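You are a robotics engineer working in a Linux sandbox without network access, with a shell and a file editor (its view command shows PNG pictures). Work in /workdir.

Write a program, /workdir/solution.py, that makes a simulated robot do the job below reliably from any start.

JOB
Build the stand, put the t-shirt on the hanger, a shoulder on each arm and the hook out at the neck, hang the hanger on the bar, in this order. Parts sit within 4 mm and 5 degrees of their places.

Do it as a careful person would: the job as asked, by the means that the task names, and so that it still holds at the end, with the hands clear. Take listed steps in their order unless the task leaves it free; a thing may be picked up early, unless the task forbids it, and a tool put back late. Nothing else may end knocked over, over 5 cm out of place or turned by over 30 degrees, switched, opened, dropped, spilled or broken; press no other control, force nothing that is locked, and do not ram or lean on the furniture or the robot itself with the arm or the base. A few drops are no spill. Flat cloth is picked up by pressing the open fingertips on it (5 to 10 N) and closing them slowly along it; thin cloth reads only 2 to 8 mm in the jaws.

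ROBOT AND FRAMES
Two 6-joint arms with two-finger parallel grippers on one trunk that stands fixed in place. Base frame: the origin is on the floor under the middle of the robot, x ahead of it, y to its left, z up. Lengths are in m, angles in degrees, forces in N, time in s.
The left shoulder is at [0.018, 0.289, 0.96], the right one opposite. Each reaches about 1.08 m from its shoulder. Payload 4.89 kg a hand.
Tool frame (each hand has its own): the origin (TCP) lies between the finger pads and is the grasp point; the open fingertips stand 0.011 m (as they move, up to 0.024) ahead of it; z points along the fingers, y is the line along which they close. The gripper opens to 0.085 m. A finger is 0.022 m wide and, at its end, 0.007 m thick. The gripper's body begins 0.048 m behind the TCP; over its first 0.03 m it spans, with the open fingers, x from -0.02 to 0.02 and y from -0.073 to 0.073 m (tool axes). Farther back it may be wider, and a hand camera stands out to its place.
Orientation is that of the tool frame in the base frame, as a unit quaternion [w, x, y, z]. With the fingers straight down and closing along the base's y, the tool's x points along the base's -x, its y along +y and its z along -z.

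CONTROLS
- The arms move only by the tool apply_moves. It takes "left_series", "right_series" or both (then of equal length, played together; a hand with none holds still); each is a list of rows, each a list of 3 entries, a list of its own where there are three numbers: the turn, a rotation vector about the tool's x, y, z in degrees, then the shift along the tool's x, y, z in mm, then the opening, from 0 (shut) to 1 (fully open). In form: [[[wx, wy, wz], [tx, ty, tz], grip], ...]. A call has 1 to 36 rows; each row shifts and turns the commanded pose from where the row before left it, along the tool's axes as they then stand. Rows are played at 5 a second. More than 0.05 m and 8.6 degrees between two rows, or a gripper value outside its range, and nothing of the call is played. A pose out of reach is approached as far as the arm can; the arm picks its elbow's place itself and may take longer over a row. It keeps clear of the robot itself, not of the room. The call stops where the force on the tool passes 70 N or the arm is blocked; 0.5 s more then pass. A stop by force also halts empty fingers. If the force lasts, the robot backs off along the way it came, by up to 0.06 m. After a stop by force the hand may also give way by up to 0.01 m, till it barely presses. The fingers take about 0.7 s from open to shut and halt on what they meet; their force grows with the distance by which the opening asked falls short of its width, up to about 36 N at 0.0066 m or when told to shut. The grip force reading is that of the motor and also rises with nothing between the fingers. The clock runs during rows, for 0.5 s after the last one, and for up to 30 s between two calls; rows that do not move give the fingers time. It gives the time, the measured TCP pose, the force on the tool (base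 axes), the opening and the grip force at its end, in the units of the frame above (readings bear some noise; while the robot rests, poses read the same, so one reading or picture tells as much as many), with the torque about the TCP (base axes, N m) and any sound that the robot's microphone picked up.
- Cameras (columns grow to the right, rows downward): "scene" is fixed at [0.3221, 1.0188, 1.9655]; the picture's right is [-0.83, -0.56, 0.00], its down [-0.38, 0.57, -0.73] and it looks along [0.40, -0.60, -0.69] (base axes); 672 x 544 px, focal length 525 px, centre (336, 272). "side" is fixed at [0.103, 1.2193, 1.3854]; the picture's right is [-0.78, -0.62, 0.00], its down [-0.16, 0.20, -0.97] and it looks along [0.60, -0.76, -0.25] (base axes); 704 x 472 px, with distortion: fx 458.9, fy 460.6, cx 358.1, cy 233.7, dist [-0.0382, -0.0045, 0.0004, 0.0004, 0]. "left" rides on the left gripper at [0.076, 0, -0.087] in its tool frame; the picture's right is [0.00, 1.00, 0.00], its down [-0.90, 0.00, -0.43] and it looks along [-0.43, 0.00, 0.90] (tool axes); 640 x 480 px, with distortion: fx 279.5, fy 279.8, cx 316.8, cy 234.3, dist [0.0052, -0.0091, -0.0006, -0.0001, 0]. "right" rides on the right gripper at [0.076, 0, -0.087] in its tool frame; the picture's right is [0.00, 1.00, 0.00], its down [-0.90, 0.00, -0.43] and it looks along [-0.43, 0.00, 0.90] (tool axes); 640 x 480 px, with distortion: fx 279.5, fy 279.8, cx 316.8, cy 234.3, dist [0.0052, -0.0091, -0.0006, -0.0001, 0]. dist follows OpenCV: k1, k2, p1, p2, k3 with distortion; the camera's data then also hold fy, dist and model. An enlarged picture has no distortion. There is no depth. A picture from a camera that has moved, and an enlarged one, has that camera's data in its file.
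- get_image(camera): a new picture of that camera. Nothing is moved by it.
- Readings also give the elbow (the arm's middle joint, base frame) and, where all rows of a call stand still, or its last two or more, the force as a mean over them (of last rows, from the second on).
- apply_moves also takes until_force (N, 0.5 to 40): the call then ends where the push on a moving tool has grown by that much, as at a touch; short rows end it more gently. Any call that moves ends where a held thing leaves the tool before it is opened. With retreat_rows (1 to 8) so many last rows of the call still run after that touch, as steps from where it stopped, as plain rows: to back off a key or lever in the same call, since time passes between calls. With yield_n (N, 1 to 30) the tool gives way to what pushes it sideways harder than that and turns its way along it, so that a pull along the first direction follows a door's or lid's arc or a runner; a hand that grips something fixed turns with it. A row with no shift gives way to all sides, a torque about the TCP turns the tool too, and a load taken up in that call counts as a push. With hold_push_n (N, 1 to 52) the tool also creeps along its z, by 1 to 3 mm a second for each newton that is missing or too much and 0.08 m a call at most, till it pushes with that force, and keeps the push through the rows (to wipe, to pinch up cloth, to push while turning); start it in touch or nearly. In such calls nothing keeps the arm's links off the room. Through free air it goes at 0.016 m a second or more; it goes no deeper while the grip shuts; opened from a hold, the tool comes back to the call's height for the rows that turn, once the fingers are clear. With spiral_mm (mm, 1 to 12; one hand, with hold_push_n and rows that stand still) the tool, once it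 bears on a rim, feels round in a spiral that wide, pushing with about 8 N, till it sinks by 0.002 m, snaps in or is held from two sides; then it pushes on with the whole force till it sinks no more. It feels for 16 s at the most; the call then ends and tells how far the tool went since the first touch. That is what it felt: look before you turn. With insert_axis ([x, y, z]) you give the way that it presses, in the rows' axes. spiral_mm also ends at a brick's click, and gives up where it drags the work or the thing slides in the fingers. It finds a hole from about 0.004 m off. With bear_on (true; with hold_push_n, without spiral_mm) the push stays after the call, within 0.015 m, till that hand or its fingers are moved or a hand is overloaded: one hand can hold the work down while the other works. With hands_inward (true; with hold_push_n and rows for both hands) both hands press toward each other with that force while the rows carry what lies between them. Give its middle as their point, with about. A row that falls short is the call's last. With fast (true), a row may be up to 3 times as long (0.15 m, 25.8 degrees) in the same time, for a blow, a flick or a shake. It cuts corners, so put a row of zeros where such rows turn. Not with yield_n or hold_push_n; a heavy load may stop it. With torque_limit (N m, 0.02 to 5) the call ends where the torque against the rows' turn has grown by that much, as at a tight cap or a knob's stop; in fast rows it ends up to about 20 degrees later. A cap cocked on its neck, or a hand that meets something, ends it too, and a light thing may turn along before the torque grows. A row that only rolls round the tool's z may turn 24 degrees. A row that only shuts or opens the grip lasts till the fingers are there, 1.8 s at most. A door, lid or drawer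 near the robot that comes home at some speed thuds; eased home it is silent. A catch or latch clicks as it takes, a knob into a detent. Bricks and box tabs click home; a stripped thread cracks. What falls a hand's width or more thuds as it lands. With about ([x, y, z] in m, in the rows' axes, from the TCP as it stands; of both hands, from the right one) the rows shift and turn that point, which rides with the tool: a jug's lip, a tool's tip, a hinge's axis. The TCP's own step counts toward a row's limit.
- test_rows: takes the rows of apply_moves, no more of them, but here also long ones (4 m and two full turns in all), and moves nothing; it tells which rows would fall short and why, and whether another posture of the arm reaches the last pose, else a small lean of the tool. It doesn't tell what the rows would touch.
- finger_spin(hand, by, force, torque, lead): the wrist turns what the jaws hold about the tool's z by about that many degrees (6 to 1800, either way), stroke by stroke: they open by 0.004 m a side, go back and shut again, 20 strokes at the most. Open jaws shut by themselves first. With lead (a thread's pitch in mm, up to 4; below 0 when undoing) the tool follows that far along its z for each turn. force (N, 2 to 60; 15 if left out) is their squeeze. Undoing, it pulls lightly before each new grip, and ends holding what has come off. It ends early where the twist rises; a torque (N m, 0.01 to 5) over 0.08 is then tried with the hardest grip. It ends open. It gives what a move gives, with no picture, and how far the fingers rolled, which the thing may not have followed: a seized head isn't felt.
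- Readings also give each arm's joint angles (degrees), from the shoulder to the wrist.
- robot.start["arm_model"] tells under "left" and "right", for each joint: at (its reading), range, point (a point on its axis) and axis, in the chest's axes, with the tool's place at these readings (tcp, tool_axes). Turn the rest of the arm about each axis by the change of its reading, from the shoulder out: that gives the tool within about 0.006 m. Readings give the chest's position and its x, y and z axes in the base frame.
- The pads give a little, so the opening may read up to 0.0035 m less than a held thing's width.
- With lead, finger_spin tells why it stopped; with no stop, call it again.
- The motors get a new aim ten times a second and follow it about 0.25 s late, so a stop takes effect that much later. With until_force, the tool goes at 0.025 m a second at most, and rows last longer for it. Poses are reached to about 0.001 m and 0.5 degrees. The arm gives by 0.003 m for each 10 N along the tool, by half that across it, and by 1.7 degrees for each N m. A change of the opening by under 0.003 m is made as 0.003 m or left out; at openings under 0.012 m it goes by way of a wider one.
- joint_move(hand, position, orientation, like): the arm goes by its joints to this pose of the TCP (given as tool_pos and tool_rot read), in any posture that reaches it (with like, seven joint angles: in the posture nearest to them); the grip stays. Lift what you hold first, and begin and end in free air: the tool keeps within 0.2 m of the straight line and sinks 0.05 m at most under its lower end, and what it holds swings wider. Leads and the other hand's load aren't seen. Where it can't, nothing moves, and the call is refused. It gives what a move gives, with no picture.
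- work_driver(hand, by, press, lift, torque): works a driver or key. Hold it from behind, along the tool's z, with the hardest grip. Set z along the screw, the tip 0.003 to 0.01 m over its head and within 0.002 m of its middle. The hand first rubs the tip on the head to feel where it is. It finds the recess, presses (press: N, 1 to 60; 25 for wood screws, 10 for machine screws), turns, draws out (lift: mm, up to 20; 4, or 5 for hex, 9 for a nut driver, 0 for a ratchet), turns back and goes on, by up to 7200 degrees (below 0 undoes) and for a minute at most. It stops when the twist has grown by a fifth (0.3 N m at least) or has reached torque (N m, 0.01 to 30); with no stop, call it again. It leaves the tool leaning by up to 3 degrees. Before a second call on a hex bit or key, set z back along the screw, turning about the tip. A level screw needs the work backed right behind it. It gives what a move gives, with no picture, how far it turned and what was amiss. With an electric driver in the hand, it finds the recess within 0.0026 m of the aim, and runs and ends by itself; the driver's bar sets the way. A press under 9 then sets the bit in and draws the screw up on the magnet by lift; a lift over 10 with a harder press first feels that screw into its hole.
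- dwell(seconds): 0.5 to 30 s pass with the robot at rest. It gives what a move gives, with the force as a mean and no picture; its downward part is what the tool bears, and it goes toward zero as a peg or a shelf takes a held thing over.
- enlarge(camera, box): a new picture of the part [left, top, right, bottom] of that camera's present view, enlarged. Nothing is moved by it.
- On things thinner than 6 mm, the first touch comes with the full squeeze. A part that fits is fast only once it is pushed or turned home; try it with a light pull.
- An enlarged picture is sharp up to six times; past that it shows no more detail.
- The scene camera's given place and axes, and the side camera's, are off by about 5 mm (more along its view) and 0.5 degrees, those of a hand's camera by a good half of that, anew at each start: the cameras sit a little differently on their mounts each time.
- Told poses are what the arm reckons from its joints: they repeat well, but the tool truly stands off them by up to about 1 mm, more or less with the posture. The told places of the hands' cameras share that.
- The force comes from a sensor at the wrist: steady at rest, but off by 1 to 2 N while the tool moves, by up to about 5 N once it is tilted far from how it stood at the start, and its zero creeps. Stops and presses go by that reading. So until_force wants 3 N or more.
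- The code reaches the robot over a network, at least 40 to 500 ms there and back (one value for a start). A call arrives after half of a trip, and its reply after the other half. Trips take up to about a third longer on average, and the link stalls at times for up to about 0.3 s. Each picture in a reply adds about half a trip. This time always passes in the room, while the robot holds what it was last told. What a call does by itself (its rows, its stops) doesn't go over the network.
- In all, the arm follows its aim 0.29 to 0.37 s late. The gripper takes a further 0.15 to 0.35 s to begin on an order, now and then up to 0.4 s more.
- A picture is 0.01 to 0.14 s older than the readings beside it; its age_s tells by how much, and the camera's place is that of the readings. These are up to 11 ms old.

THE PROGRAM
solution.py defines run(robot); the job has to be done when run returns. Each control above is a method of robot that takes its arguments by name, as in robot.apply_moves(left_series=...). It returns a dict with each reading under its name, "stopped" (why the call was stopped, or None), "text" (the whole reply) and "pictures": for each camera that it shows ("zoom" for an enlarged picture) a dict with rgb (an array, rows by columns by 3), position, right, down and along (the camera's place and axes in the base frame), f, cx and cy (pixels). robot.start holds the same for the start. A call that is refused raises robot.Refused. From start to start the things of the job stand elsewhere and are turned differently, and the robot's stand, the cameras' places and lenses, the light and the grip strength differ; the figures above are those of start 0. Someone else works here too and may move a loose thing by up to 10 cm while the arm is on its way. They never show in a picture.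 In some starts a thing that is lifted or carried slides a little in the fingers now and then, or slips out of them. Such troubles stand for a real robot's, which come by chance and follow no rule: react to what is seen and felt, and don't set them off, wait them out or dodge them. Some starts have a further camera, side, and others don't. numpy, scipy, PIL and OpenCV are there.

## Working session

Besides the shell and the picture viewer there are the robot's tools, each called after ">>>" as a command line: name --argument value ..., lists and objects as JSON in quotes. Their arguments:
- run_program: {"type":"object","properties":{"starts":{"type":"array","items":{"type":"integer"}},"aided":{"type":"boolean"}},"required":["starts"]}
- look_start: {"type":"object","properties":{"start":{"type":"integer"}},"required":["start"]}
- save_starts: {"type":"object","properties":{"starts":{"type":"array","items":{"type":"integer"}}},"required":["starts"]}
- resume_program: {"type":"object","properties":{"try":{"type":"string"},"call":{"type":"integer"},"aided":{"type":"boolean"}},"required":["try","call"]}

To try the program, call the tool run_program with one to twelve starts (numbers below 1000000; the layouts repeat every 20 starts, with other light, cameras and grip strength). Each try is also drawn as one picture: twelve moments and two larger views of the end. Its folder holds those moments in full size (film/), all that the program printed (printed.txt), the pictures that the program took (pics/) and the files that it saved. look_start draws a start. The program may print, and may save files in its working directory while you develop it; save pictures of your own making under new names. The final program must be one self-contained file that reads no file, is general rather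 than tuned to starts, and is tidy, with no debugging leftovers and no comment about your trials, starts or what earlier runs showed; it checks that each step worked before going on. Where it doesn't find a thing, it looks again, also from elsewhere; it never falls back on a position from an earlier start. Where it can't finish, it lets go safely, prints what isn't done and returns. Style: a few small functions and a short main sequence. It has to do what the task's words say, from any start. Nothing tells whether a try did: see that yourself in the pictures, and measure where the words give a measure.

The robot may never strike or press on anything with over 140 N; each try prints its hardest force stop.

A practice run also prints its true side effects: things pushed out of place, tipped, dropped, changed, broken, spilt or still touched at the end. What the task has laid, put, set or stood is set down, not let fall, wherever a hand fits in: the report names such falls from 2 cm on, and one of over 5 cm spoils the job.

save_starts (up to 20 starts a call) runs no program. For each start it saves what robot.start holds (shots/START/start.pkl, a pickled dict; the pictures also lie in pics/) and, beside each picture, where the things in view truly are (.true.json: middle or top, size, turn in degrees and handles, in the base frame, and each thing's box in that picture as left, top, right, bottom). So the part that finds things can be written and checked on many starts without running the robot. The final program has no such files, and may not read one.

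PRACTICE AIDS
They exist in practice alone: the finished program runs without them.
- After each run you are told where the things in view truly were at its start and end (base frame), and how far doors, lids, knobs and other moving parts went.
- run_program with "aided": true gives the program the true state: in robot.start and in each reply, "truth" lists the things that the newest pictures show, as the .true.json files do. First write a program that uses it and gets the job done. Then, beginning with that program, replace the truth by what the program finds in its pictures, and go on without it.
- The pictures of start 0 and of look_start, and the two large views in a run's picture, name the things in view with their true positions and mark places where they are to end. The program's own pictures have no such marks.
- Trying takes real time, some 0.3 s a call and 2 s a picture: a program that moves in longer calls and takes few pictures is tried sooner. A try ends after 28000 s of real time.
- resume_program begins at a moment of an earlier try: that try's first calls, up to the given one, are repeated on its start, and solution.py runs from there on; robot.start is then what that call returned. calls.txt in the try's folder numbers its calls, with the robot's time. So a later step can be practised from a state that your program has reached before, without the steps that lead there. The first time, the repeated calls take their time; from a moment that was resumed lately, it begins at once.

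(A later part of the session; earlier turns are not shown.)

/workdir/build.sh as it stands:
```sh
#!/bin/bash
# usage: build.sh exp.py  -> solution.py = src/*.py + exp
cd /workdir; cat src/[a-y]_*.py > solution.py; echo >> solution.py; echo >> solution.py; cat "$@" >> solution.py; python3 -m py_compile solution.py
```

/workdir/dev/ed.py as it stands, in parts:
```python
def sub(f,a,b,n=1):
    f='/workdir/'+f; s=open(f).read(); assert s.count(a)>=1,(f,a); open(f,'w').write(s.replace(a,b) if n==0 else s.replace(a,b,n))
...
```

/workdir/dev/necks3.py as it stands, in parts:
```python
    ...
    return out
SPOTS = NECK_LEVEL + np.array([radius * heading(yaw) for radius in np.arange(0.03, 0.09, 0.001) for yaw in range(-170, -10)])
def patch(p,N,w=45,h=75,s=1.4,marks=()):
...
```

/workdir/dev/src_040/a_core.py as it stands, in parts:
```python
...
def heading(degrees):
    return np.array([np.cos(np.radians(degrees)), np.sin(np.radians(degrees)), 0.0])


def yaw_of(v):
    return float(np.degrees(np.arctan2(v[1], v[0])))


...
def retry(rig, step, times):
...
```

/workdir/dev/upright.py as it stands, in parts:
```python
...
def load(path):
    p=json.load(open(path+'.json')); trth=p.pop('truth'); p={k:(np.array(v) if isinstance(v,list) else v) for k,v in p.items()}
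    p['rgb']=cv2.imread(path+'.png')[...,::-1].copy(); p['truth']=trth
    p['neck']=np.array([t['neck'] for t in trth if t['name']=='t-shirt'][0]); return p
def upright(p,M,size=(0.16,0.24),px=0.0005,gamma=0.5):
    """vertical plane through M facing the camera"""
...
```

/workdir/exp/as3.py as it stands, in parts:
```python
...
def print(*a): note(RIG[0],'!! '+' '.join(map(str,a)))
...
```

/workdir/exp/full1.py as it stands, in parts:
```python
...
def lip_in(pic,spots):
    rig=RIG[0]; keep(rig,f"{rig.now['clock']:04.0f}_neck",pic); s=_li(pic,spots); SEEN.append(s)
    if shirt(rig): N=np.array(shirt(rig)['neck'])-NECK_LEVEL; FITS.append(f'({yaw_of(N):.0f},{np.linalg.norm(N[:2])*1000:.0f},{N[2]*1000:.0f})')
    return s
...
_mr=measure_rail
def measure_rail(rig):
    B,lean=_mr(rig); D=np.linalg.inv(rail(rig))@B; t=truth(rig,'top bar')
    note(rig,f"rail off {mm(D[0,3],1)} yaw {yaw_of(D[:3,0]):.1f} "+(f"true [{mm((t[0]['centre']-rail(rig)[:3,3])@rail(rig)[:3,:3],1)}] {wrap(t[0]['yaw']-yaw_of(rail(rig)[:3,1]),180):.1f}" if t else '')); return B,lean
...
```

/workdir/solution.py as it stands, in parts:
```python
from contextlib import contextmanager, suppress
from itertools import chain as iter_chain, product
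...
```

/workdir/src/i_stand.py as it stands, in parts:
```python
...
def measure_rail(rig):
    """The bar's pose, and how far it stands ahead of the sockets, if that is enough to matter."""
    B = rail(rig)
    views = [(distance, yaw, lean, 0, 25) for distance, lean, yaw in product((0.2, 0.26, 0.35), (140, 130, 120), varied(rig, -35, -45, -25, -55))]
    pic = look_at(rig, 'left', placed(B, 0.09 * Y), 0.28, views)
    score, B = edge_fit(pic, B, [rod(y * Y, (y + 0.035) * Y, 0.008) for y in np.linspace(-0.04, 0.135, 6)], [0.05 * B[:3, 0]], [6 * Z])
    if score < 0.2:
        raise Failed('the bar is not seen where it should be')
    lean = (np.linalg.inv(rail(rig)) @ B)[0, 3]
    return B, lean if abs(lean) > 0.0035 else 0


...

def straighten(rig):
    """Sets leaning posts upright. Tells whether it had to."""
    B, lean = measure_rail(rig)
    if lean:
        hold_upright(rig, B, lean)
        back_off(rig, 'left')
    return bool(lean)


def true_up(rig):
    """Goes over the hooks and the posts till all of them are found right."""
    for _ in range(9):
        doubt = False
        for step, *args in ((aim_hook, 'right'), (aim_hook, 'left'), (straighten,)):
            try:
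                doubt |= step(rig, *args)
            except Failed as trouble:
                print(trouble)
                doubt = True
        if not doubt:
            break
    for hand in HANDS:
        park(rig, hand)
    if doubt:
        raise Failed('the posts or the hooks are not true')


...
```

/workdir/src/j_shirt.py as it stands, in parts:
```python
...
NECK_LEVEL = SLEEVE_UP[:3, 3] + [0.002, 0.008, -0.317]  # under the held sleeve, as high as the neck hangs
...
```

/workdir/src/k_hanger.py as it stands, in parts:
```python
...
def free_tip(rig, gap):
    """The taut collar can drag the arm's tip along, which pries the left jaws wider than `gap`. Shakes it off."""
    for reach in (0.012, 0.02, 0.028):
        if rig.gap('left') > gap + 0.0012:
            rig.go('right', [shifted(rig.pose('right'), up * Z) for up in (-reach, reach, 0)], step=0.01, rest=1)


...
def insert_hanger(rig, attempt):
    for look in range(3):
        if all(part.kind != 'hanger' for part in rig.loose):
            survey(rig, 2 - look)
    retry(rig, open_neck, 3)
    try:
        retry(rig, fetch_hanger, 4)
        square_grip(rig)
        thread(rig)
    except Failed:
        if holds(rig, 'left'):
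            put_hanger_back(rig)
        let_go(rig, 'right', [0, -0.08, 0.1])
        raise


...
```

```bash
cd /workdir && cat src/f_see.py src/g_find.py
```

```text
# ---------------------------------------------------------------- reading pictures

WOOD = np.array([1.0, 0.637, 0.44], np.float32)
JOINER_TOP = [rod(0.075, 0.076, 0.0125)]  # seen from above, a joiner's wall mirrors the table


def balanced(pic):
    """The picture with the light's colour and strength taken out, judged by the table's wood."""
    rgb = cv2.GaussianBlur(pic['rgb'].astype(np.float32), (0, 0), 0.7)
    some = rgb[::4, ::4].reshape(-1, 3)
    some = some[(some[:, 0] > 1.35 * some[:, 1]) & (some[:, 1] > 1.25 * some[:, 2]) & (some[:, 0] > 40)]
    return rgb * WOOD / (np.median(some, 0) if len(some) > 200 else 130 * WOOD)


def colours(rgb):
    r, g, b = np.moveaxis(rgb, -1, 0)
    grey, purple = (g > 0.86 * r) & (b > 0.86 * g), (g < 0.86 * r) & (b > 0.96 * g)
    cloth = purple & (g < 0.68 * r) & (r < 0.95)
    black = (r < 0.42) & ~cloth | (r < 0.6) & grey
    return {'table': (b < 0.96 * g) & (g < 0.86 * r) & ~black, 'black': black, 'grey': grey & (g > 0.4),
            'white': grey & (g > 0.72), 'pink': purple & ~cloth & (r > 0.7), 'cloth': cloth, 'purple': purple,
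            'rack': (g > 0.76 * r) & (g < 0.86 * r) & (b < 0.77 * g) & (r > 0.8)}


def sample(image, pixels):
    flat = pixels.reshape(-1, 2).astype(np.float32)
    flat = np.resize(flat, (-(-len(flat) // 1000), 1000, 2))
    values = cv2.remap(image, flat[..., 0], flat[..., 1], cv2.INTER_LINEAR)
    return values.reshape((-1,) + image.shape[2:])[:pixels.size // 2].reshape(pixels.shape[:-1] + image.shape[2:])


class TopView:
    """Pictures redrawn as a map of a level plane: for each colour, the share of them that show it."""

    def __init__(self, pics, centre, half, pixel):
        self.pixel, self.eye = pixel, pics[0]['position']
        self.corner = np.array(centre) - [half[0], half[1], 0]
        self.grid = self.point(np.stack(np.meshgrid(np.arange(2 * half[1] / pixel), np.arange(2 * half[0] / pixel)), -1))
        self.seen, sums = 0, {}
        for pic in pics:
            pixels = project(pic, self.grid)
            clear = sample(pic['clear'], pixels) > 0.99
            self.seen = self.seen + clear
            for name, mask in colours(sample(balanced(pic), pixels)).items():
                sums[name] = sums.get(name, 0) + (mask & clear)
        self.share = {name: (s / np.maximum(self.seen, 1)).astype(np.float32) for name, s in sums.items()}

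    def point(self, pixels):
        return self.corner + self.pixel * (np.asarray(pixels)[..., 1:] * X + np.asarray(pixels)[..., :1] * Y)

    def pixels(self, points):
        """Where the first picture's camera sees points on the map."""
        rays_ = points - self.eye
        hits = self.eye + rays_ * (self.corner[2] - self.eye[2]) / rays_[..., 2:]
        return (hits - self.corner)[..., 1::-1] / self.pixel

    def figure(self, colour, strokes, yaws):
        """For each place, the best match of a flat figure of strokes (from, to, width) and its yaw."""
        reach = int(max(np.linalg.norm(end) for s in strokes for end in s[:2]) / self.pixel + 0.04 / self.pixel)
        best, best_yaw = np.zeros((2,) + self.seen.shape)
        for yaw in yaws:
            inner, gap, outer = np.zeros((3, 2 * reach + 1, 2 * reach + 1), np.float32)
            for a, b, width in strokes:
                ends = np.round((np.array([a, b]) @ turn(Z, yaw)[1::-1, :2].T / self.pixel + reach) * 16).astype(int).tolist()
                for canvas, more in ((inner, 0), (gap, 0.012), (outer, 0.028)):
                    cv2.line(canvas, *ends, 1, max(1, round((width + more) / self.pixel)), shift=4)
            kernel = inner / inner.sum() - (outer - gap) / (outer - gap).sum()
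            score = cv2.filter2D(self.share[colour], -1, kernel, borderType=cv2.BORDER_CONSTANT)
            best_yaw[score > best] = yaw
            best = np.maximum(best, score)
        return best, best_yaw

    def peak(self, scores, yaws):
        _, top, _, at = cv2.minMaxLoc(scores)
        return top, frame(self.point(at), turn(Z, yaws[at[::-1]]))

    def without(self, colour, balls):
        """A colour's map with the places of the balls wiped out."""
        share = self.share[colour].copy()
        for ball in balls:
            cv2.circle(share, np.round((ball[:2] - self.corner[:2])[::-1] / self.pixel).astype(int).tolist(), round(ball[3] / self.pixel), 0, -1)
        return share

    def strip(self, colour, T, length, width):
        """A colour's share on a millimetre grid along the x axis of T."""
        grid = np.stack(np.meshgrid(np.arange(-width / 2, width / 2 + 5e-4, 0.001), np.arange(-length / 2, length / 2 + 5e-4, 0.001), 0), -1)
        return sample(self.share[colour], (placed(T, grid[:, :, 0, [1, 0, 2]]) - self.corner)[..., 1::-1] / self.pixel)


def rod_along(view, T, scale):
    """(misfit in mm, kind, pose of its middle) of the tube or bar that best matches what lies along the x axis of T."""
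    grey, black, table = (view.strip(colour, T, 0.6, 0.028) for colour in ('grey', 'black', 'table'))
    eye = black.sum(1) > 13
    steel = (ndimage.uniform_filter1d(grey.sum(1), 7) > 5) & ~eye
    along, matches = np.arange(-300, 301), []
    for kind, half, beyond in (('tube', 167, ~steel & (table.sum(1) > 14)), ('bar', 187, eye)):
        body, ends = abs(along) * scale < half, abs(abs(along) * scale - half - 13) < 12
        misfit = np.convolve(~steel * 1, body, 'same') + np.convolve(~beyond * 1, ends, 'same')
        least = misfit[200:401].min()
        matches.append((least, kind, np.flatnonzero(misfit[200:401] <= least + 3).mean() - 100))
    misfit, kind, middle = min(matches)
    weights = steel & (abs(along - middle) < 160) & (grey.sum(1) < 23)
    slope, side = np.polyfit(along - middle, grey @ np.arange(-14, 15) / (grey.sum(1) + 1e-3), 1, w=weights + 1e-3)
    return misfit, kind, T @ frame([middle / 1000, side / 1000, 0], turn(Z, np.degrees(slope)))


def rods(view):
    """The tubes and the bar that a map at the rack's height shows."""
    scores, yaws = view.figure('grey', [((-0.16, 0), (0.16, 0), 0.008)], range(-90, 90, 2))
    found = []
    while (peak := view.peak(scores, yaws))[0] > 0.72:
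        T = peak[1]
        local = np.abs((view.grid - T[:3, 3]) @ T[:3, :3])
        scores[(local[..., 0] < 0.3) & (local[..., 1] < 0.025)] = 0
        on_rack = view.strip('rack', T, 0.3, 0.05).mean() >= 0.01
        scale = 1 if on_rack else (view.eye[2] - TABLE - 0.008) / (view.eye[2] - T[2, 3])
        misfit, kind, T = rod_along(view, T, scale)
        T[:3, 3] = view.eye + scale * (T[:3, 3] - view.eye)
        if misfit < 40:
            found.append(Part(kind, T @ (frame(-0.1675 * X, turn(Y, 90)) if kind == 'tube' else frame(-0.008 * Z)), 1 - misfit / 100))
    return found


def matched(view, blob, corner, solids, T):
    """Shifts a part until its outline has the blob's centre; returns their overlap and the pose."""
    rings = [np.vstack([end + r * spokes(b - a, 14) for end in (a, b)]) for a, b, r in solids]
    middle = (solids[0][0] + solids[0][1]) / 2
    centre = np.array(ndimage.center_of_mass(blob))[::-1]
    T = shifted(T, (view.point(centre + corner) - view.point(view.pixels(placed(T, middle)))) * [1, 1, 0])
    for _ in range(3):
        drawn = np.zeros(blob.shape, np.uint8)
        for ring in rings:
            cv2.fillConvexPoly(drawn, cv2.convexHull(np.round((view.pixels(placed(T, ring)) - corner) * 16).astype(np.int32)), 1, shift=4)
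        m = cv2.moments(drawn)
        if not m['m00']:
            return 0.0, T
        off = (centre - [m['m10'] / m['m00'], m['m01'] / m['m00']]) * view.pixel
        T = shifted(T, np.r_[off[::-1], 0] * (view.eye[2] - placed(T, middle)[2]) / (view.eye[2] - view.corner[2]))
    return (blob & (drawn > 0)).sum() / (blob | (drawn > 0)).sum(), T


def distinct(parts, apart):
    kept = []
    for part in sorted(parts, key=lambda p: -p.score):
        if all(np.linalg.norm(part.middle - other.middle) > apart for other in kept):
            kept.append(part)
    return kept


def small_parts(view, least=0.62):
    """The small parts that a one-picture map shows, each with at least that overlap of model and blob."""
    found = []
    for colour, kinds in KINDS.items():
        grain = np.ones((max(2, round(0.002 / view.pixel)) | 1,) * 2, np.uint8)
        mask = cv2.morphologyEx(view.share[colour], cv2.MORPH_CLOSE, grain) > 0
        labels, _ = ndimage.label(mask)
        for k, box in enumerate(ndimage.find_objects(labels), 1):
            box = tuple(slice(max(s.start - int(0.015 / view.pixel), 0), s.stop + int(0.015 / view.pixel)) for s in box)
            blob = ndimage.binary_fill_holes(labels[box] == k)
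            rim = ndimage.binary_dilation(blob, iterations=int(0.005 / view.pixel)) & ~blob
            ground = view.share['table'][box] + view.share['grey'][box] * (colour == 'pink')
            if not 3e-4 < blob.sum() * view.pixel ** 2 < 4e-3 or view.seen[box][rim].mean() < 0.95 or ground[rim].mean() < 0.4:
                continue
            if colour == 'purple' and view.share['pink'][box][blob].mean() < 0.3:
                continue

            def attempt(kind, rest, yaw):
                T = frame(view.point([box[1].start, box[0].start]) * [1, 1, 0] + TABLE * Z, turn(Z, yaw)) @ rest
                shapes = [SOLIDS[kind]] + ([JOINER_TOP] if kind == 'joiner' and rest[2, 2] > 0.9 else [])
                return *max((matched(view, blob, [box[1].start, box[0].start], shape, T) for shape in shapes), key=lambda m: m[0]), kind, rest, yaw

            tries = [attempt(kind, rest, yaw) for kind in kinds for rest in RESTS[kind]
                     for yaw in range(0, 360, 20 if kind == 'hook' or rest[2, 2] < 0.9 else 360)]
            tries = sorted(tries, key=lambda t: -t[0])[:4]
            for step in (7, 3, 1):
                tries = [max([t] + [attempt(*t[2:4], t[4] + s) for s in (-step, step)], key=lambda t: t[0]) for t in tries]
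            overlap, T, kind = max(tries, key=lambda t: t[0] + 0.03 * (t[3] is RESTS[t[2]][0]))[:3]
            if overlap > least:
                found.append(Part(kind, T, overlap))
    return distinct(found, 0.02)


def outline(eye, T, rims):
    """Points on the edges that cylinders' sides and second ends show to a camera, and the edges' directions there."""
    points, directions = [], []
    for a, b, r in rims:
        a, b = placed(T, [a, b])
        axis, length = unit(b - a), np.linalg.norm(b - a)
        out = spokes(axis, 36)
        shown = ((out @ (eye - b) > 0) & (length > 0.001) | (axis @ (eye - b) > 0)) & (r > 0.003)
        line = np.linspace(a, b, min(int(length / 0.002), 22))
        side = r * unit(np.cross(axis, eye - a))
        points += [b + r * out[shown], line + side, line - side]
        directions += [np.cross(axis, out[shown]), np.tile(axis, (2 * len(line), 1))]
    return np.vstack(points), np.vstack(directions)


def edge_scores(pic, pixels, along, blur):
    """For rows of outline points, the share that lie on an edge of their own direction."""
    image = cv2.GaussianBlur(np.sqrt(pic['rgb'].astype(np.float32) + 4), (0, 0), blur)
    du, dv = (sample(cv2.Sobel(image, -1, *d) * blur / 8, pixels) for d in ((1, 0), (0, 1)))
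    across, askew = (np.linalg.norm(du * a[:, None] + dv * b[:, None], axis=-1) for a, b in ((along[:, 1], -along[:, 0]), along.T))
    edge = np.maximum(across - 1.5 * askew, 0)
    return (edge / (edge + 0.08)).mean(-1)


def lattice(counts, steps):
    return np.stack(np.meshgrid(*(np.arange(-n, n + 1) * s for n, s in zip(counts, steps)), indexing='ij'), -1)


def edge_fit(pic, T, solids, shifts, turns=(), trust=0.01):
    """Moves a model within +-shifts and +-turns (rotation vectors) till it lies on the picture's edges.

    Returns the share of its outline that found an edge, and the pose."""
    ranges = np.array([np.r_[s, 0, 0, 0] for s in shifts] + [np.r_[0, 0, 0, np.radians(t)] for t in turns])
    points, directions = outline(pic['position'], T, solids)
    along = project(pic, points + 0.001 * directions) - project(pic, points)
    along /= np.linalg.norm(along, axis=1, keepdims=True)

    def seen(tries):
        motions = tries.reshape(-1, len(ranges)) @ ranges
        return project(pic, (points - T[:3, 3]) @ Rotation.from_rotvec(-motions[:, 3:]).as_matrix() + T[:3, 3] + motions[:, None, :3])

    def rate(tries):
        away = (tries[..., :len(shifts)] ** 2).sum(-1)
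        return edge_scores(pic, seen(tries), along, max(0.6 * step, 1.5)).reshape(away.shape) - trust * away / (away + 0.1)

    moves = seen(np.eye(len(ranges)) / 10) - project(pic, points)
    spans = 10 * np.abs(moves[..., 0] * along[:, 1] - moves[..., 1] * along[:, 0]).max(1)
    spans = np.clip(spans, 0.1, 600)
    step = next(s for s in np.arange(3, 999, 0.5) if np.prod(2 * (spans // s) + 1) < 9000)
    tries = lattice(spans // step, step / spans)
    scores = rate(tries)
    peaks = scores == ndimage.maximum_filter(scores, 3)
    best = tries[peaks][np.argsort(-scores[peaks])[:8]]
    while step > 0.4:
        step *= 0.7
        tries = best[:, None] + lattice([1] * len(spans), np.minimum(step / spans, 0.5)).reshape(-1, len(spans))
        scores = rate(tries)
        best = tries[np.arange(len(best)), scores.argmax(1)]
    motion = best[scores.max(1).argmax()] @ ranges
    return scores.max(), frame(T[:3, 3] + motion[:3], Rotation.from_rotvec(motion[3:]).as_matrix() @ T[:3, :3])


# ---------------------------------------------------------------- finding things

SOCKET_TOP, RACK_HEIGHT, HANGER_HEIGHT = 0.782, 0.746, 0.7425
LONG = ('tube', 'bar')
BASE_FIGURE = [((-0.2, 0), (0.2, 0), 0.036), ((-0.2, -0.11), (-0.2, 0.11), 0.036), ((0.2, -0.11), (0.2, 0.11), 0.036)]
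RING = 0.011 * spokes(Z, 8)[:, :2]
# The colour, the number of the resting pose and the strokes by which a lying part is known from above.
FIGURES = {'joiner': ('black', 1, [((0.012, 0), (0.064, 0), 0.023)]),
           'head': ('white', 1, [((0.011, 0), (0.032, 0), 0.022), ((0.04, 0), (0.068, 0), 0.007)]),
           'knob': ('pink', 0, [((0.01, 0), (0.02, 0), 0.021)]),
           'hook': ('pink', 0, [((0.013, 0), (0.058, 0), 0.006)] + [(a, b, 0.004) for a, b in zip(RING, np.roll(RING, 1, 0))])}
ROUGH = 0.0  # the score of a part whose pose is no more than a guess
PAD_EDGE = np.array([(-10.5, 42.6, -25), (-10.5, 42.6, 9.5), (10.5, 42.6, 9.5), (10.5, 50, 9.5), (10.5, 50, -28), (10.5, 42.6, -28)]) / 1000
OPEN_PADS = [rod(a, b, 0) for line in (PAD_EDGE, PAD_EDGE * [1, -1, 1]) for a, b in zip(line, line[1:])]


def look_at(rig, hand, target, size, views):
    """Goes to the first of the views (arguments of `sighting`) that is reached and unobstructed; takes a picture."""
    room = Room(rig, hand, gap=None if rig.held[hand] else SPAN)
    blockers = np.vstack([room.arm, room.things])

    def rate(T):
        if slack(q := joints_for(hand, T)) < 0:
            return 0
        eye = placed(T, LENS)
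        sight = chain(eye, target + 0.06 * unit(eye - target), 0.003)
        return min(room.ease(T), room.clearances(q)[1:3].min() / 0.05, distances(sight, blockers).min() / 0.01)

    T = choose((sighting(target, *view) for view in views), rate, f'the {hand} camera has no view of {target.round(2)}')
    travel(rig, hand, T, None if rig.held[hand] else 1)
    return zoom_on(rig, hand, target, size)


def varied(rig, *yaws):
    """Headings that differ a little each time, so that a second look is not the same as the first."""
    return np.array(yaws) + rig.random.uniform(-5, 5)


def from_above(hand, target, distance):
    return [(distance, outward(hand, target) + yaw, lean, 0, off)
            for lean, off in ((0, 5), (12, 5), (25, 10), (38, 10), (50, 15)) for yaw in (0, 30, -30, 60, -60)]


def overview(rig, shift):
    pics = []
    park(rig, 'right')
    for hand in HANDS:
        for y in (0.12, 0.42) * (not rig.held[hand]):
            travel(rig, hand, tool(np.array([0.66, SIDE[hand] * y, 1.1]) + shift), 1)
            pics.append(rig.picture(hand))
        park(rig, hand)
    return pics


def is_eye(part, others):
    """Whether what looks like a joiner is one of the bar's dark eyes."""
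    eyes = [placed(other.pose, x * X) for other in others if other.kind == 'bar' for x in (-0.2, 0.2)]
    return part.kind == 'joiner' and any(np.linalg.norm((part.middle - eye)[:2]) < 0.06 for eye in eyes)


def raise_post(rig, hand, top):
    foot = rig.sockets[hand]
    rig.fixed[hand] = balls = chain([*foot[:2], TABLE], [*foot[:2], top], 0.016)
    balls[:, 3] += 0.02 * (balls[:, 2] - SOCKET_TOP)


def note_base(rig, view):
    score, T = view.peak(*view.figure('white', BASE_FIGURE, range(20, 162, 2)))
    if score < 0.45:
        raise Failed('the base is not in sight')
    rig.fixed['base'] = carried(T, np.vstack([chain([*a, -0.012], [*b, -0.012], 0.017) for a, b, _ in BASE_FIGURE]))
    for hand in HANDS:
        socket = placed(T, [0.2 * SIDE[hand], 0, SOCKET_TOP - T[2, 3]])
        if hand not in rig.sockets or np.linalg.norm(socket - rig.sockets[hand]) > 0.015:
            rig.sockets[hand] = socket
        raise_post(rig, hand, rig.fixed[hand][-1, 2] if hand in rig.fixed else SOCKET_TOP)


def hangers(view):
    strokes = [((a[0], -a[2] - 0.03), (b[0], -b[2] - 0.03), 0.004) for a, b, _ in SOLIDS['hanger']]
    score, T = view.peak(*view.figure('pink', strokes, range(0, 360, 3)))
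    return [Part('hanger', T @ frame(-0.03 * Y, turn(X, 90)), score)] if score > 0.12 else []


def ground_of(pic):
    return TopView([pic], [*pic['position'][:2], 0.735] + 0.1 * X, (0.3, 0.36), 0.0012)


def survey(rig, attempt=0):
    """Looks over the table, from elsewhere at each attempt, and notes what lies where. Returns the pictures."""
    pics = overview(rig, ([0, 0, 0], [-0.08, -0.1, 0.03], [0.02, 0.1, -0.03])[attempt % 3])
    view = TopView(pics, [0.8, 0, 0.732], (0.45, 0.9), 0.003)
    note_base(rig, view)
    heap = view.point(9 * np.argwhere(ndimage.uniform_filter(view.share['purple'], 21)[::9, ::9] > 0.9)[:, ::-1])
    rig.fixed['shirt'] = np.column_stack([heap, np.full(len(heap), 0.04)])
    rig.sleeve = np.median(heap, 0) + [-0.08, 0.07, 0] if len(heap) else None
    small = [part for pic in pics for part in small_parts(ground_of(pic))]
    long = [part for pic in pics for part in rods(TopView([pic], [*pic['position'][:2], RACK_HEIGHT] + 0.2 * X, (0.45, 0.45), 0.003))]
    long += [Part(part.kind, part.pose, 0.5) for part in rig.loose if part.kind in LONG]
    rig.loose = distinct(long + [part for part in small if not is_eye(part, long)], 0.03)
    rig.loose += hangers(TopView(pics, [0.9, 0, HANGER_HEIGHT], (0.4, 0.9), 0.003))
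    behind = max([rig.sockets['right'][0] + 0.13] + [part.balls()[:, 0].max() for part in long])
    rig.fixed['sheet'] = np.vstack([chain([behind + x, -0.8, z], [behind + x, 0, z], 0.06, 17) for x, z in ((0.085, 0.77), (0.13, 0.86), (0.18, 0.95))])
    return pics


def hemmed_in(rig, view, kind):
    """Seeks a part that lies on or against something else; returns it with its neighbours."""
    colour, rest, strokes = FIGURES[kind]
    known = Room(rig, 'left', without=['shirt'] + [part for part in rig.loose if part.kind == kind]).things
    view.share['unknown'] = view.without(colour, NOTHING if kind == 'joiner' else known + [0, 0, 0, 0.002])
    score, T = view.peak(*view.figure('unknown', strokes, range(0, 360, 6)))
    if score < 0.7 or view.strip('table', T, 0.16, 0.1).mean() < 0.35:
        return [Part(kind, part.pose, ROUGH) for part in small_parts(view, 0.5) if part.kind == kind] if kind == 'hook' else []
    own = carried(T, np.vstack([chain([*a, 0], [*b, 0], width / 2 + 0.003, 20) for a, b, width in strokes]))
    view.share.update({name: view.without(name, own) for name in KINDS})
    return [Part(kind, shifted(T, (TABLE - T[2, 3]) * Z) @ RESTS[kind][rest], ROUGH)] + small_parts(view)


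def parts_round(rig, pic, spot, reach):
    found = []
    for part in small_parts(TopView([pic], [*spot[:2], 0.735], (reach, reach), reach / 200)):
        if part.kind == 'joiner' and part.pose[2, 2] > 0.9:
            score, pose = edge_fit(pic, part.pose, [rod(0.0759, 0.076, r) for r in (0.0125, 0.00845)], [0.012 * X, 0.012 * Y])
            part = Part('joiner', pose, score)
        if part.score > 0.66 and not is_eye(part, rig.loose):
            found.append(part)
    return found


def inspect(rig, hand, part):
    """Looks at a loose part from close by and notes what lies there now; returns the parts of its kind."""
    spot = part.middle
    if part.kind in LONG:
        yaw = wrap(yaw_of(part.pose[:3, 2 if part.kind == 'tube' else 0]), 180)
        views = [(0.36, yaw, lean, roll, 12) for lean in (0, 10, 20, 30) for roll in (90, -90)]
        found = rods(TopView([look_at(rig, hand, spot, 0.9, views)], [*spot[:2], RACK_HEIGHT], (0.33, 0.33), 0.002))
    else:
        across = sorted((wrap(yaw_of(part.pose[:3, 0]) + side - outward(hand, spot)) for side in (90, -90)), key=abs)
        views = [(0.22, outward(hand, spot) + yaw, 35, yaw, 5) for yaw in across if part.kind == 'hook']
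        pic = look_at(rig, hand, spot, 0.24, views + from_above(hand, spot, 0.22))
        found = parts_round(rig, pic, spot, 0.1)
        if all(p.kind != part.kind for p in found):
            found = parts_round(rig, rig.picture(hand), spot, 0.18)
        if all(p.kind != part.kind for p in found):
            found = hemmed_in(rig, TopView([pic], [*spot[:2], 0.735], (0.1, 0.1), 0.0005), part.kind) or found
    rig.loose = found + [p for p in rig.loose if p is not part and
                         all(np.linalg.norm(p.middle - q.middle) > (0.09 if p.kind in LONG and q.kind in LONG else 0.04) for q in found)]
    return [p for p in found if p.kind == part.kind]


def calibrate(rig, hand):
    """Finds how the hand's camera sits on its mount, from where it sees the open fingertips."""
    rig.jaws(hand, 1, 1)
    T = rig.pose(hand)
    _, seen = edge_fit(zoom_on(rig, hand, T[:3, 3], 0.16), T, OPEN_PADS, 0.011 * T[:3, :3].T, trust=0)
    rig.mounts[hand] += (T - seen)[:3, 3] @ T[:3, :3]


def crossing(pics, points):
    """The point nearest to the lines of sight from each picture's camera through its point."""
    across = [np.eye(3) - np.outer(d, d) for d in (unit(p - pic['position']) for pic, p in zip(pics, points))]
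    return np.linalg.solve(sum(across), sum(a @ p for a, p in zip(across, points)))


def locate(pics, T, solids, play, name, clues=()):
    """Fits a round thing, within +-play of T, in one or two pictures; returns the pose on which they agree.

    The clues are further edges that tell the thing from look-alikes in the second picture."""
    sights = [unit(T[:3, 3] - pic['position']) for pic in pics]
    first = edge_fit(pics[0], T, solids, np.diag(play), [5 * sights[0]], 0.12)[1]
    if len(pics) == 1:
        score, found = edge_fit(pics[0], first, solids, [*0.002 * spokes(sights[0], 4)[:2], 0.006 * sights[0]], [2 * sights[0]])
    else:
        ray = first[:3, 3] - pics[0]['position']
        ray /= np.linalg.norm(ray / play)
        T = frame(first[:3, 3] + ray * (ray / play @ ((T - first)[:3, 3] / play)), T[:3, :3])
        second = edge_fit(pics[1], T, [*solids, *clues], [1.2 * ray, 0.003 * unit(np.cross(*sights))], [5 * sights[1]], 0.12)[1]
        T = frame(crossing(pics, [first[:3, 3], second[:3, 3]]), T[:3, :3])
        scores, fine = zip(*(edge_fit(pic, T, solids, 0.004 * spokes(sight, 4)[:2], [5 * sight]) for pic, sight in zip(pics, sights)))
        sideways = np.array([unit(np.cross(sight, T[:3, 2])) for sight in sights])
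        leans = np.array([s @ P[:3, 2] for s, P in zip(sideways, fine)])
        doubt = 0.6 if abs(leans).max() < 0.06 else 0.15
        lean = np.linalg.solve(sideways.T @ sideways + doubt * np.eye(3), leans @ sideways)
        score = min(scores)
        found = frame(crossing(pics, [P[:3, 3] for P in fine]), Rotation.from_rotvec(np.cross(T[:3, 2], lean)).as_matrix() @ T[:3, :3])
    if score < 0.38:
        raise Failed(f'the {name} is not seen where it should be')
    return found
```

```bash
cd /workdir && cat src/h_hold.py; cat dev/ed.py; cat /tmp/dry.sh
```

```text
# ---------------------------------------------------------------- picking, passing and setting down

WIDTH = {'tube': 0.016, 'joiner': 0.025, 'hook': 0.027, 'head': 0.025, 'bar': 0.016, 'knob': 0.025, 'hanger': 0.005}
ROUND = ('tube', 'joiner', 'head', 'knob')
MEETING_PLACE = np.array([0.66, 0, 1.12])


def grip(point, yaw, lean, roll=0, short=0.004):
    """A tool pose in a part's frame, with the pads' middle a little short of a point."""
    G = tool(point, yaw, lean, roll)
    return shifted(G, -short * G[:3, 2])


def side_grips(kind, hand):
    """Grips from the side, as they are needed high on a post."""
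    if kind == 'tube':
        return [grip(s * Z, 0, lean, roll) for lean, roll in ((60, 0), (75, 0), (90, 0), (75, 180), (90, 180))
                for s in (0.125, 0.145, 0.11, 0.165, 0.185, 0.205, 0.225)]
    if kind == 'hook':
        return [grip([0.033, 0, 0.004], -SIDE[hand] * yaw, 90, -90 * SIDE[hand]) for yaw in (90, 100, 80)]
    if kind == 'bar':
        return [grip([0.16, 0, 0.008], yaw, 90, 90) for yaw in (-100, -110, -120)]
    return [grip({'joiner': 0.055, 'head': 0.015, 'knob': 0.016}[kind] * Z, 0, lean) for lean in (90, 105, 75)]


def top_grips(kind):
    if kind == 'hook':
        return [frame(0.007 * Z, turn(X, over)) @ grip([x, 0, 0.001], yaw, lean)
                for over in (0, 180) for x in (0, 0.032) for yaw, lean in ((0, 20), (180, -20), (0, 0), (180, 0), (0, 35))]
    if kind == 'bar':
        return [grip([x, 0, 0.008], yaw, lean) for x in (0, 0.04, -0.04) for lean in (0, 20) for yaw in (0, 180)]
    return [grip({'joiner': 0.057, 'head': 0.045, 'knob': 0.02}[kind] * Z, 0, lean)
            for lean in {'tube': (), 'joiner': (40, 50), 'head': (15, 30), 'knob': (45,)}[kind]]


def likenesses(part, hand):
    """The poses in which a part looks the same."""
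    poses = [part.pose]
    if part.kind in ('tube', 'joiner'):
        poses.append(part.pose @ frame(SOLIDS[part.kind][0][1], turn(Y, 180) @ turn(Z, 180)))
    if part.kind == 'bar':
        poses.append(part.pose @ frame(0 * Z, turn(Z, 180)))
    if part.kind in ROUND and abs(part.pose[2, 2]) > 0.9:
        foot = min(poses, key=lambda T: T[2, 3])[:3, 3]
        poses = [frame(foot, turn(Z, outward(hand, foot) + yaw)) for yaw in (0, 15, -15, 30, -30, 50, -50, 70, -70, 90, -90)]
    return poses


def above_table(T):
    """A tool pose drawn back along the fingers till their tips clear the table."""
    lack = TABLE + 0.0005 - (T[2, 3] + 0.024 * T[2, 2] - 0.011 * abs(T[2, 0]) - 0.022 * abs(T[2, 1]))
    return shifted(T, max(lack, 0) * T[:3, 2] / T[2, 2])


def opening_for(kind):
    return (WIDTH[kind] + (0.014 if kind in LONG else 0.022)) / SPAN


def holds(rig, hand):
    """Whether the part is still in the hand; forgets it if not."""
    if rig.held[hand] and rig.gap(hand) < 0.003:
        rig.held[hand] = None
    return bool(rig.held[hand])


def held_pose(rig, hand):
    return rig.pose(hand) @ rig.held[hand].pose


def let_go(rig, hand, away=None):
    rig.jaws(hand, min(1, (rig.gap(hand) + 0.02) / SPAN), 2)
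    rig.held[hand] = None
    if away is not None:
        rig.go(hand, shifted(rig.pose(hand), away), step=0.025)


def back_off(rig, hand, distance=0.07):
    let_go(rig, hand, -distance * rig.pose(hand)[:3, 2])


def close_on(rig, hand, kind, T):
    """Shuts the jaws on a part that stands at T."""
    if not 0.003 < rig.jaws(hand, 0, 1) < WIDTH[kind] + 0.004:
        back_off(rig, hand)
        raise Failed(f'the {hand} hand missed the {kind}')
    if kind in ROUND:
        T = T @ frame(0 * Z, turn(Z, yaw_of(rig.pose(hand)[:3, 2] @ T[:3, :3])))
    rig.held[hand] = Part(kind, np.linalg.inv(rig.pose(hand)) @ T)


def pickups(rig, part, hand):
    """(ease, part pose, grip) of the ways in which a hand can take a part where it lies.

    At a pinch the hand leans more than it should, or a finger brushes the base or another loose thing."""
    room, tight = (Room(rig, hand, gap=opening_for(part.kind) * SPAN, beside=NOTHING, without=[part, 'shirt'] + more)
                   for more in ([], ['base'] + rig.loose))
    for leans, worth in (((0,), 1), ((20, -20, 35, -35), 0.01)):
        free = False
        for G, P, lean in product(side_grips(part.kind, hand) + top_grips(part.kind), likenesses(part, hand), leans):
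            T = P @ G @ frame(0 * Z, turn(Y, lean))
            if T[2, 2] < -0.6 and abs(T[2, 1]) < 0.1:
                way = above_table(T), shifted(above_table(T), 0.08 * Z)
                if (ease := room.ease(*way)) > 0 or tight.ease(*way) > 0:
                    free |= ease > 0
                    misses = sum(np.linalg.norm(way[0][:3, 3] - spot) < 0.012 for spot in rig.misses)
                    yield max(worth * ease, 1e-4 / (2 - ease)) * 0.01 ** misses, P, np.linalg.inv(P) @ way[0]
        if free:
            break


def pick(rig, hand, part, P, G):
    """Picks up a part; tells whether the fingers came all the way down to it."""
    T = P @ G
    above = shifted(T, 0.08 * (Z - T[2, 1] * T[:3, 1]))
    travel(rig, hand, above, opening_for(part.kind))
    rig.go(hand, T, step=0.005, options=dict(until_force=6))
    short = rig.pose(hand)[2, 3] - T[2, 3]
    try:
        if short > 0.03:
            rig.go(hand, above)
            raise Failed(f'something is in the way to the {part.kind}')
        if short > 0.004:
            rig.go(hand, shifted(rig.pose(hand), 0.004 * Z))
        close_on(rig, hand, part.kind, P)
    except Failed:
        rig.misses.append(T[:3, 3])
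        raise
    rig.loose.remove(part)
    if rig.go(hand, shifted(T, 0.09 * Z), step=0.02) or not holds(rig, hand):
        raise Failed(f'the {part.kind} slipped')
    return short <= 0.004


def meetings(rig, giver, kind, G, wanted):
    """(ease, giver's pose, taker's pose) of the ways to pass a part held by grip G to one of the wanted grips."""
    taker = OTHER[giver]
    for G2, b, a in product(wanted, (35, 20, 50, 0), (35, 50, 20, 65) if kind in ROUND else (None,)):
        if kind == 'tube' and abs(G2[2, 3] - G[2, 3]) < 0.05:
            continue
        spin = -SIDE[taker] * b - yaw_of(G2[:3, 2])
        place = MEETING_PLACE - G2[2, 3] * Z
        over = turn(G2[:3, 2], 180 if G[2, 2] > 0.6 else 0)
        giving = frame(place, turn(Z, spin if a is None else -SIDE[giver] * a) @ over) @ G
        taking = frame(place, turn(Z, spin) @ over) @ G2
        if slack(q := joints_for(giver, giving)) > 8 and slack(joints_for(giver, giving @ frame(-0.08 * Z))) > 0:
            room = Room(rig, taker, gap=0.04, beside=arm_balls(giver, q, WIDTH[kind], NOTHING))
            if (ease := room.ease(taking, shifted(taking, -0.07 * taking[:3, 2]))) > 0:
                yield ease, giving, taking


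def take_over(rig, taker, T):
    """The taker grips, at the pose T, the part that the other hand holds."""
    part = rig.held[OTHER[taker]]
    travel(rig, taker, shifted(T, -0.07 * T[:3, 2]), 0.45)
    if not holds(rig, OTHER[taker]) or rig.go(taker, T, step=0.005, options=dict(until_force=8)):
        rig.go(taker, shifted(T, -0.07 * T[:3, 2]))
        raise Failed(f'the {part.kind} is not where the {taker} hand reached for it')
    close_on(rig, taker, part.kind, rig.pose(OTHER[taker]) @ part.pose)


def hand_over(rig, giver, giving, taking):
    park(rig, OTHER[giver])
    travel(rig, giver, giving)
    take_over(rig, OTHER[giver], taking)
    back_off(rig, giver, 0.08)
    park(rig, giver)


def set_down(rig, hand):
    """Puts the held part on a free spot of the table that both hands reach."""
    kind, G = rig.held[hand].kind, np.linalg.inv(rig.held[hand].pose)
    park(rig, OTHER[hand])
    room = Room(rig, hand, gap=WIDTH[kind] + 0.022, load=NOTHING)
    ahead = (rig.sockets['left'][0] + rig.sockets['right'][0]) / 2

    def rate(P):
        balls = Part(kind, P).balls()
        free = min(distances(balls, room.things).min() / 0.06, (balls[:, 0].min() - ahead + 0.3) / 0.02)
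        return min(free, room.ease(above_table(P @ G), shifted(P @ G, 0.08 * Z))) if free > 0 else 0

    spots = product(RESTS[kind], (0, 0.06, -0.06, 0.12, -0.12, 0.2, -0.2), (0.22, 0.17, 0.26), (0, 30, -30, 60, -60, 90, -90, 135, -135, 180))
    poses = (frame([ahead - back, y, TABLE], turn(Z, outward(hand, [ahead - back, y, 0]) + yaw)) @ rest for rest, y, back, yaw in spots)
    P = choose((shifted(P, (P[:3, 3] - middle_of(kind, P)) * [1, 1, 0]) for P in poses if (P @ G)[2, 2] < -0.5), rate, f'no room to set the {kind} down')
    travel(rig, hand, shifted(P @ G, 0.08 * Z))
    rig.go(hand, shifted(P @ G, 0.02 * Z), step=0.02)
    rig.go(hand, shifted(P @ G, -0.01 * Z), step=0.002, options=dict(until_force=4))
    let_go(rig, hand, 0.09 * Z)
    rig.loose.append(Part(kind, P))
def sub(f,a,b,n=1):
    f='/workdir/'+f; s=open(f).read(); assert s.count(a)>=1,(f,a); open(f,'w').write(s.replace(a,b) if n==0 else s.replace(a,b,n))
def cut(f,start,end,new):
    f='/workdir/'+f; s=open(f).read(); i=s.index(start); j=s.index(end,i) if end else len(s); open(f,'w').write(s[:i]+new+s[j:])
A,B,C,D,E_,F,G,H,S,J=['src/'+n+'.py' for n in 'a_core b_kin c_cam d_plan e_parts f_see g_find h_hold i_stand j_shirt'.split()]
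dry() { m=$1; shift; MODE=$m N=${N:-330} python3 dev/fake.py "$@" | sed -f /tmp/F.sed | sed -E -f /tmp/G.sed; }
```

```bash
cd /workdir && python3 - <<'EOF'
import sys; sys.path.insert(0,'dev')
from ed import *
K='src/k_hanger.py'
sub(S,'''def measure_rail(rig):
    """The bar's pose, and how far it stands ahead of the sockets, if that is enough to matter."""''','''def measure_rail(rig, allowed=0.003):
    """The bar's pose, and how far it stands ahead of the sockets, if that is more than allowed."""''')
sub(S,"return B, lean if abs(lean) > 0.0035 else 0","return B, lean if abs(lean) > allowed else 0")
sub(S,'''def straighten(rig):
    """Sets leaning posts upright. Tells whether it had to."""
    B, lean = measure_rail(rig)''','''def straighten(rig, allowed):
    """Sets leaning posts upright. Tells whether it had to."""
    B, lean = measure_rail(rig, allowed)''')
sub(S,'''    for _ in range(9):
        doubt = False
        for step, *args in ((aim_hook, 'right'), (aim_hook, 'left'), (straighten,)):
            try:
                doubt |= step(rig, *args)''','''    for allowed in np.linspace(0.0022, 0.004, 10):
        doubt = False
        for step, argument in ((aim_hook, 'right'), (aim_hook, 'left'), (straighten, allowed)):
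            try:
                doubt |= step(rig, argument)''')
sub(K,"gap + 0.0012:","gap + 0.002:")
sub(K,"retry(rig, open_neck, 3)","retry(rig, open_neck, 5)")
sub(J,"np.arange(0.03, 0.09, 0.001)","np.arange(0.03, 0.105, 0.001)")
sub('exp/full1.py',"def measure_rail(rig):\n    B,lean=_mr(rig)","def measure_rail(rig,*a):\n    B,lean=_mr(rig,*a)")
EOF
cat /tmp/n2.py; cat dev/necks3.py
```

```text
exec(open('dev/necks3.py').read())
data=[d for d in pickle.load(open('/tmp/necks.pkl','rb')) if '274' not in d[0]]
def lip2(pic, spots, h=12, lo=-0.2, sub=0, rel=False, level=0.075):
    middle = NECK_LEVEL - 0.055 * Y
    ahead, toward = middle - pic['position'], spots - pic['position']
    across = unit(np.cross(ahead, Z))
    down, right = np.mgrid[-h:h+1, -130:130][..., None] / 1000
    def edges(slants,dn=0):
        darkness = []
        for slant in slants:
            cloth, red = cloth_on(pic, middle + (right+(right-0.055*across[1])*rel*(down+dn)/0.33 + slant * down) * across - (down+dn) * Z)
            darkness.append((cloth * np.log(np.clip(np.median(np.r_[red[cloth], 1]) / (red + 1), 1, 4))).mean(0))
        return ndimage.correlate1d(darkness, [0.15, 0.2, 0.3, 0.35, 0, -0.45, -0.35, -0.2, 0]).max(0)
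    e=edges(np.arange(lo, 0.9, 0.15 if h<=12 else 0.1))
    if sub>0: e=e-sub*ndimage.maximum_filter1d(edges([-0.1,0,0.1],level),9)
    if sub<0: e=e+sub*ndimage.maximum_filter1d(edges(np.arange(-0.2,lo-0.1,0.1)),5)
    return np.interp((toward @ across) * (ahead @ ahead) / (toward @ ahead), right[0, :, 0], e)
def test(**kw):
    tp=[];fp=[];miss=[];alt=[];errs=[]
    for name,ps,L in data:
        sc=np.array([lip2(p,SPOTS,**kw) for p in ps]); b=sc.sum(0).argmax(); N=SPOTS[b]; m=np.median(sc[:,b])
        if L is None: alt.append(m); continue
        e=np.linalg.norm((N-L)[:2]); az=yaw_of(L-NECK_LEVEL); vis=-125<az<-40 and abs(L[2]-N[2])<0.016
        if e>0.025 and abs(L[2]-N[2])<0.04: fp.append((round(float(m),2),name[4:]))
        if vis:
            if e<0.011: tp.append(m); errs.append(e)
            else: miss.append((name[4:],round(e*1000),round(m,2)))
    print(kw,'\n  TP',len(tp),np.sort(tp)[:8].round(2),f'err {np.mean(errs)*1000:.1f}','FP',sorted(fp)[::-1][:5],'alt',np.sort(alt)[::-1][:3].round(2),'miss',miss)
for kw in eval(sys.argv[1]): test(**kw)
exec(open('/workdir/dev/lib.py').read())
def triples(runs=('030','034','038','040')):
    out=[]
    for r in runs:
        for d in sorted(glob.glob(f'/workdir/runs/{r}_start*')):
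            fs=sorted(glob.glob(d+'/*_neck.png'))
            if len(fs)%3: print('odd',d,len(fs))
            ps=[loadrun(f) for f in fs]; k=0; n=0
            while k+2<len(ps):
                ys=[yaw_of(p['along']) for p in ps[k:k+3]]
                if ys[0]>ys[1]>ys[2]: out.append((os.path.basename(d).replace('_start','/')+f'.{n}',ps[k:k+3])); k+=3; n+=1
                else: k+=1
    return out
SPOTS = NECK_LEVEL + np.array([radius * heading(yaw) for radius in np.arange(0.03, 0.09, 0.001) for yaw in range(-170, -10)])
def patch(p,N,w=45,h=75,s=1.4,marks=()):
    down, right = np.mgrid[-h:h:1/s, -w:w:1/s][..., None] / 1000
    grid = N + right * unit(np.cross(N - p['position'], Z)) - down * Z
    uv=project(p,grid).astype(np.float32); im=cv2.remap(p['rgb'],uv[...,0],uv[...,1],cv2.INTER_CUBIC)
    im=(255*np.clip(im/150.,0,1)**0.6).astype(np.uint8).copy(); cv2.circle(im,(int(w*s),int(h*s)),2,(0,255,0),-1)
    for M in marks:
        k=np.unravel_index(np.linalg.norm(uv-project(p,M),axis=-1).argmin(),uv.shape[:2]); cv2.circle(im,(int(k[1]),int(k[0])),2,(0,255,255),-1)
    return im
def board(items,cols=5,name='/tmp/m1.png'):
    ims=[]
    for text,ps,N,marks in items:
        im=np.hstack([patch(p,N,marks=marks) for p in ps]+[np.full((210,6,3),255,np.uint8)]); im=np.vstack([np.zeros((16,im.shape[1],3),np.uint8),im])
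        cv2.putText(im,text,(2,12),0,0.45,(0,255,0),1); ims.append(im)
    ims+=[ims[0]*0]*(-len(ims)%cols); wr(name,np.vstack([np.hstack(ims[k:k+cols]) for k in range(0,len(ims),cols)]))
```

```bash
cd /workdir && ./build.sh exp/dev.py exp/as3.py exp/full1.py && cat > /tmp/n3.py <<'EOF'
exec(open('dev/necks3.py').read())
data=[d for d in pickle.load(open('/tmp/necks.pkl','rb')) if '274' not in d[0]]
for top in (0.09,0.105):
    S=NECK_LEVEL + np.array([radius * heading(yaw) for radius in np.arange(0.03, top, 0.001) for yaw in range(-170, -10)])
    tp=[];fp=[];miss=[];alt=[];errs=[]
    for name,ps,L in data:
        sc=np.array([lip_in(p,S) for p in ps]); b=sc.sum(0).argmax(); N=S[b]; m=np.median(sc[:,b])
        if L is None: alt.append(m); continue
        e=np.linalg.norm((N-L)[:2]); az=yaw_of(L-NECK_LEVEL); vis=-125<az<-40 and abs(L[2]-N[2])<0.016
        if e>0.025 and abs(L[2]-N[2])<0.04: fp.append((round(float(m),2),name[4:]))
        if vis:
            if e<0.011: tp.append(m); errs.append(e)
            else: miss.append((name[4:],round(e*1000),round(m,2)))
    print(top,'TP',len(tp),np.sort(tp)[:8].round(2),f'err {np.mean(errs)*1000:.1f}','FP',sorted(fp)[::-1][:5],'alt',np.sort(alt)[::-1][:3].round(2),'miss',miss)
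EOF
python3 /tmp/n3.py; . /tmp/dry.sh; N=200 dry full 0 7 2>&1 | tail -8 | cut -c1-600
```

```text
0.09 TP 50 [0.42 0.48 0.52 0.57 0.57 0.62 0.66 0.69] err 1.2 FP [(0.56, '272.4'), (0.49, '272.5'), (0.31, '273.0'), (0.22, '273.1'), (0.21, '269.2')] alt [0.48 0.35 0.34] miss []
0.105 TP 50 [0.42 0.48 0.52 0.57 0.57 0.62 0.66 0.69] err 1.2 FP [(0.56, '272.4'), (0.49, '272.5'), (0.31, '273.0'), (0.22, '273.1'), (0.21, '269.2')] alt [0.48 0.35 0.34] miss []
0 ok 942.9 calls 357 cpu 6 25 left things 0; s <hang_up> at 0.00 15 <true_up> the job is done

7 ok 965.2 calls 364 cpu 6 025 left things 0; s <hang_up> at 0.00 5 <true_up> the job is done
```

```bash
cd /workdir && cat > final.sh <<'EOF'
#!/bin/bash
cd /workdir; cat src/[a-y]_*.py > solution.py; python3 -m py_compile solution.py
EOF
chmod +x final.sh; python3 - <<'EOF'
import sys; sys.path.insert(0,'/workdir/dev')
from ed import *
sub(A,"from contextlib import",'"""Builds the clothes stand, puts the t-shirt on the hanger and hangs the hanger on the bar."""\nfrom contextlib import')
EOF
./final.sh; rm -rf dev/src_045; cp -r src dev/src_045; head -5 solution.py; tail -3 solution.py; python3 - <<'EOF'
import ast,re
s=open('/workdir/solution.py').read(); t=ast.parse(s)
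names=[]
for n in ast.walk(t):
    if isinstance(n,(ast.FunctionDef,ast.ClassDef)): names.append(n.name)
for n in t.body:
    if isinstance(n,ast.Assign):
        for x in ast.walk(n.targets[0]):
            if isinstance(x,ast.Name): names.append(x.id)
print([n for n in names if len(re.findall(r'\b'+n+r'\b',s))<2])
print(len(s.splitlines()), max(map(len,s.splitlines())))
EOF
```

```text
"""Builds the clothes stand, puts the t-shirt on the hanger and hangs the hanger on the bar."""
from contextlib import contextmanager, suppress
from itertools import chain as iter_chain, product

import numpy as np
        print(f'{trouble}; not done: {", ".join(to_do)}')
        with suppress(Failed):
            empty_hands(rig)
['on_level', 'run']
2087 153
```

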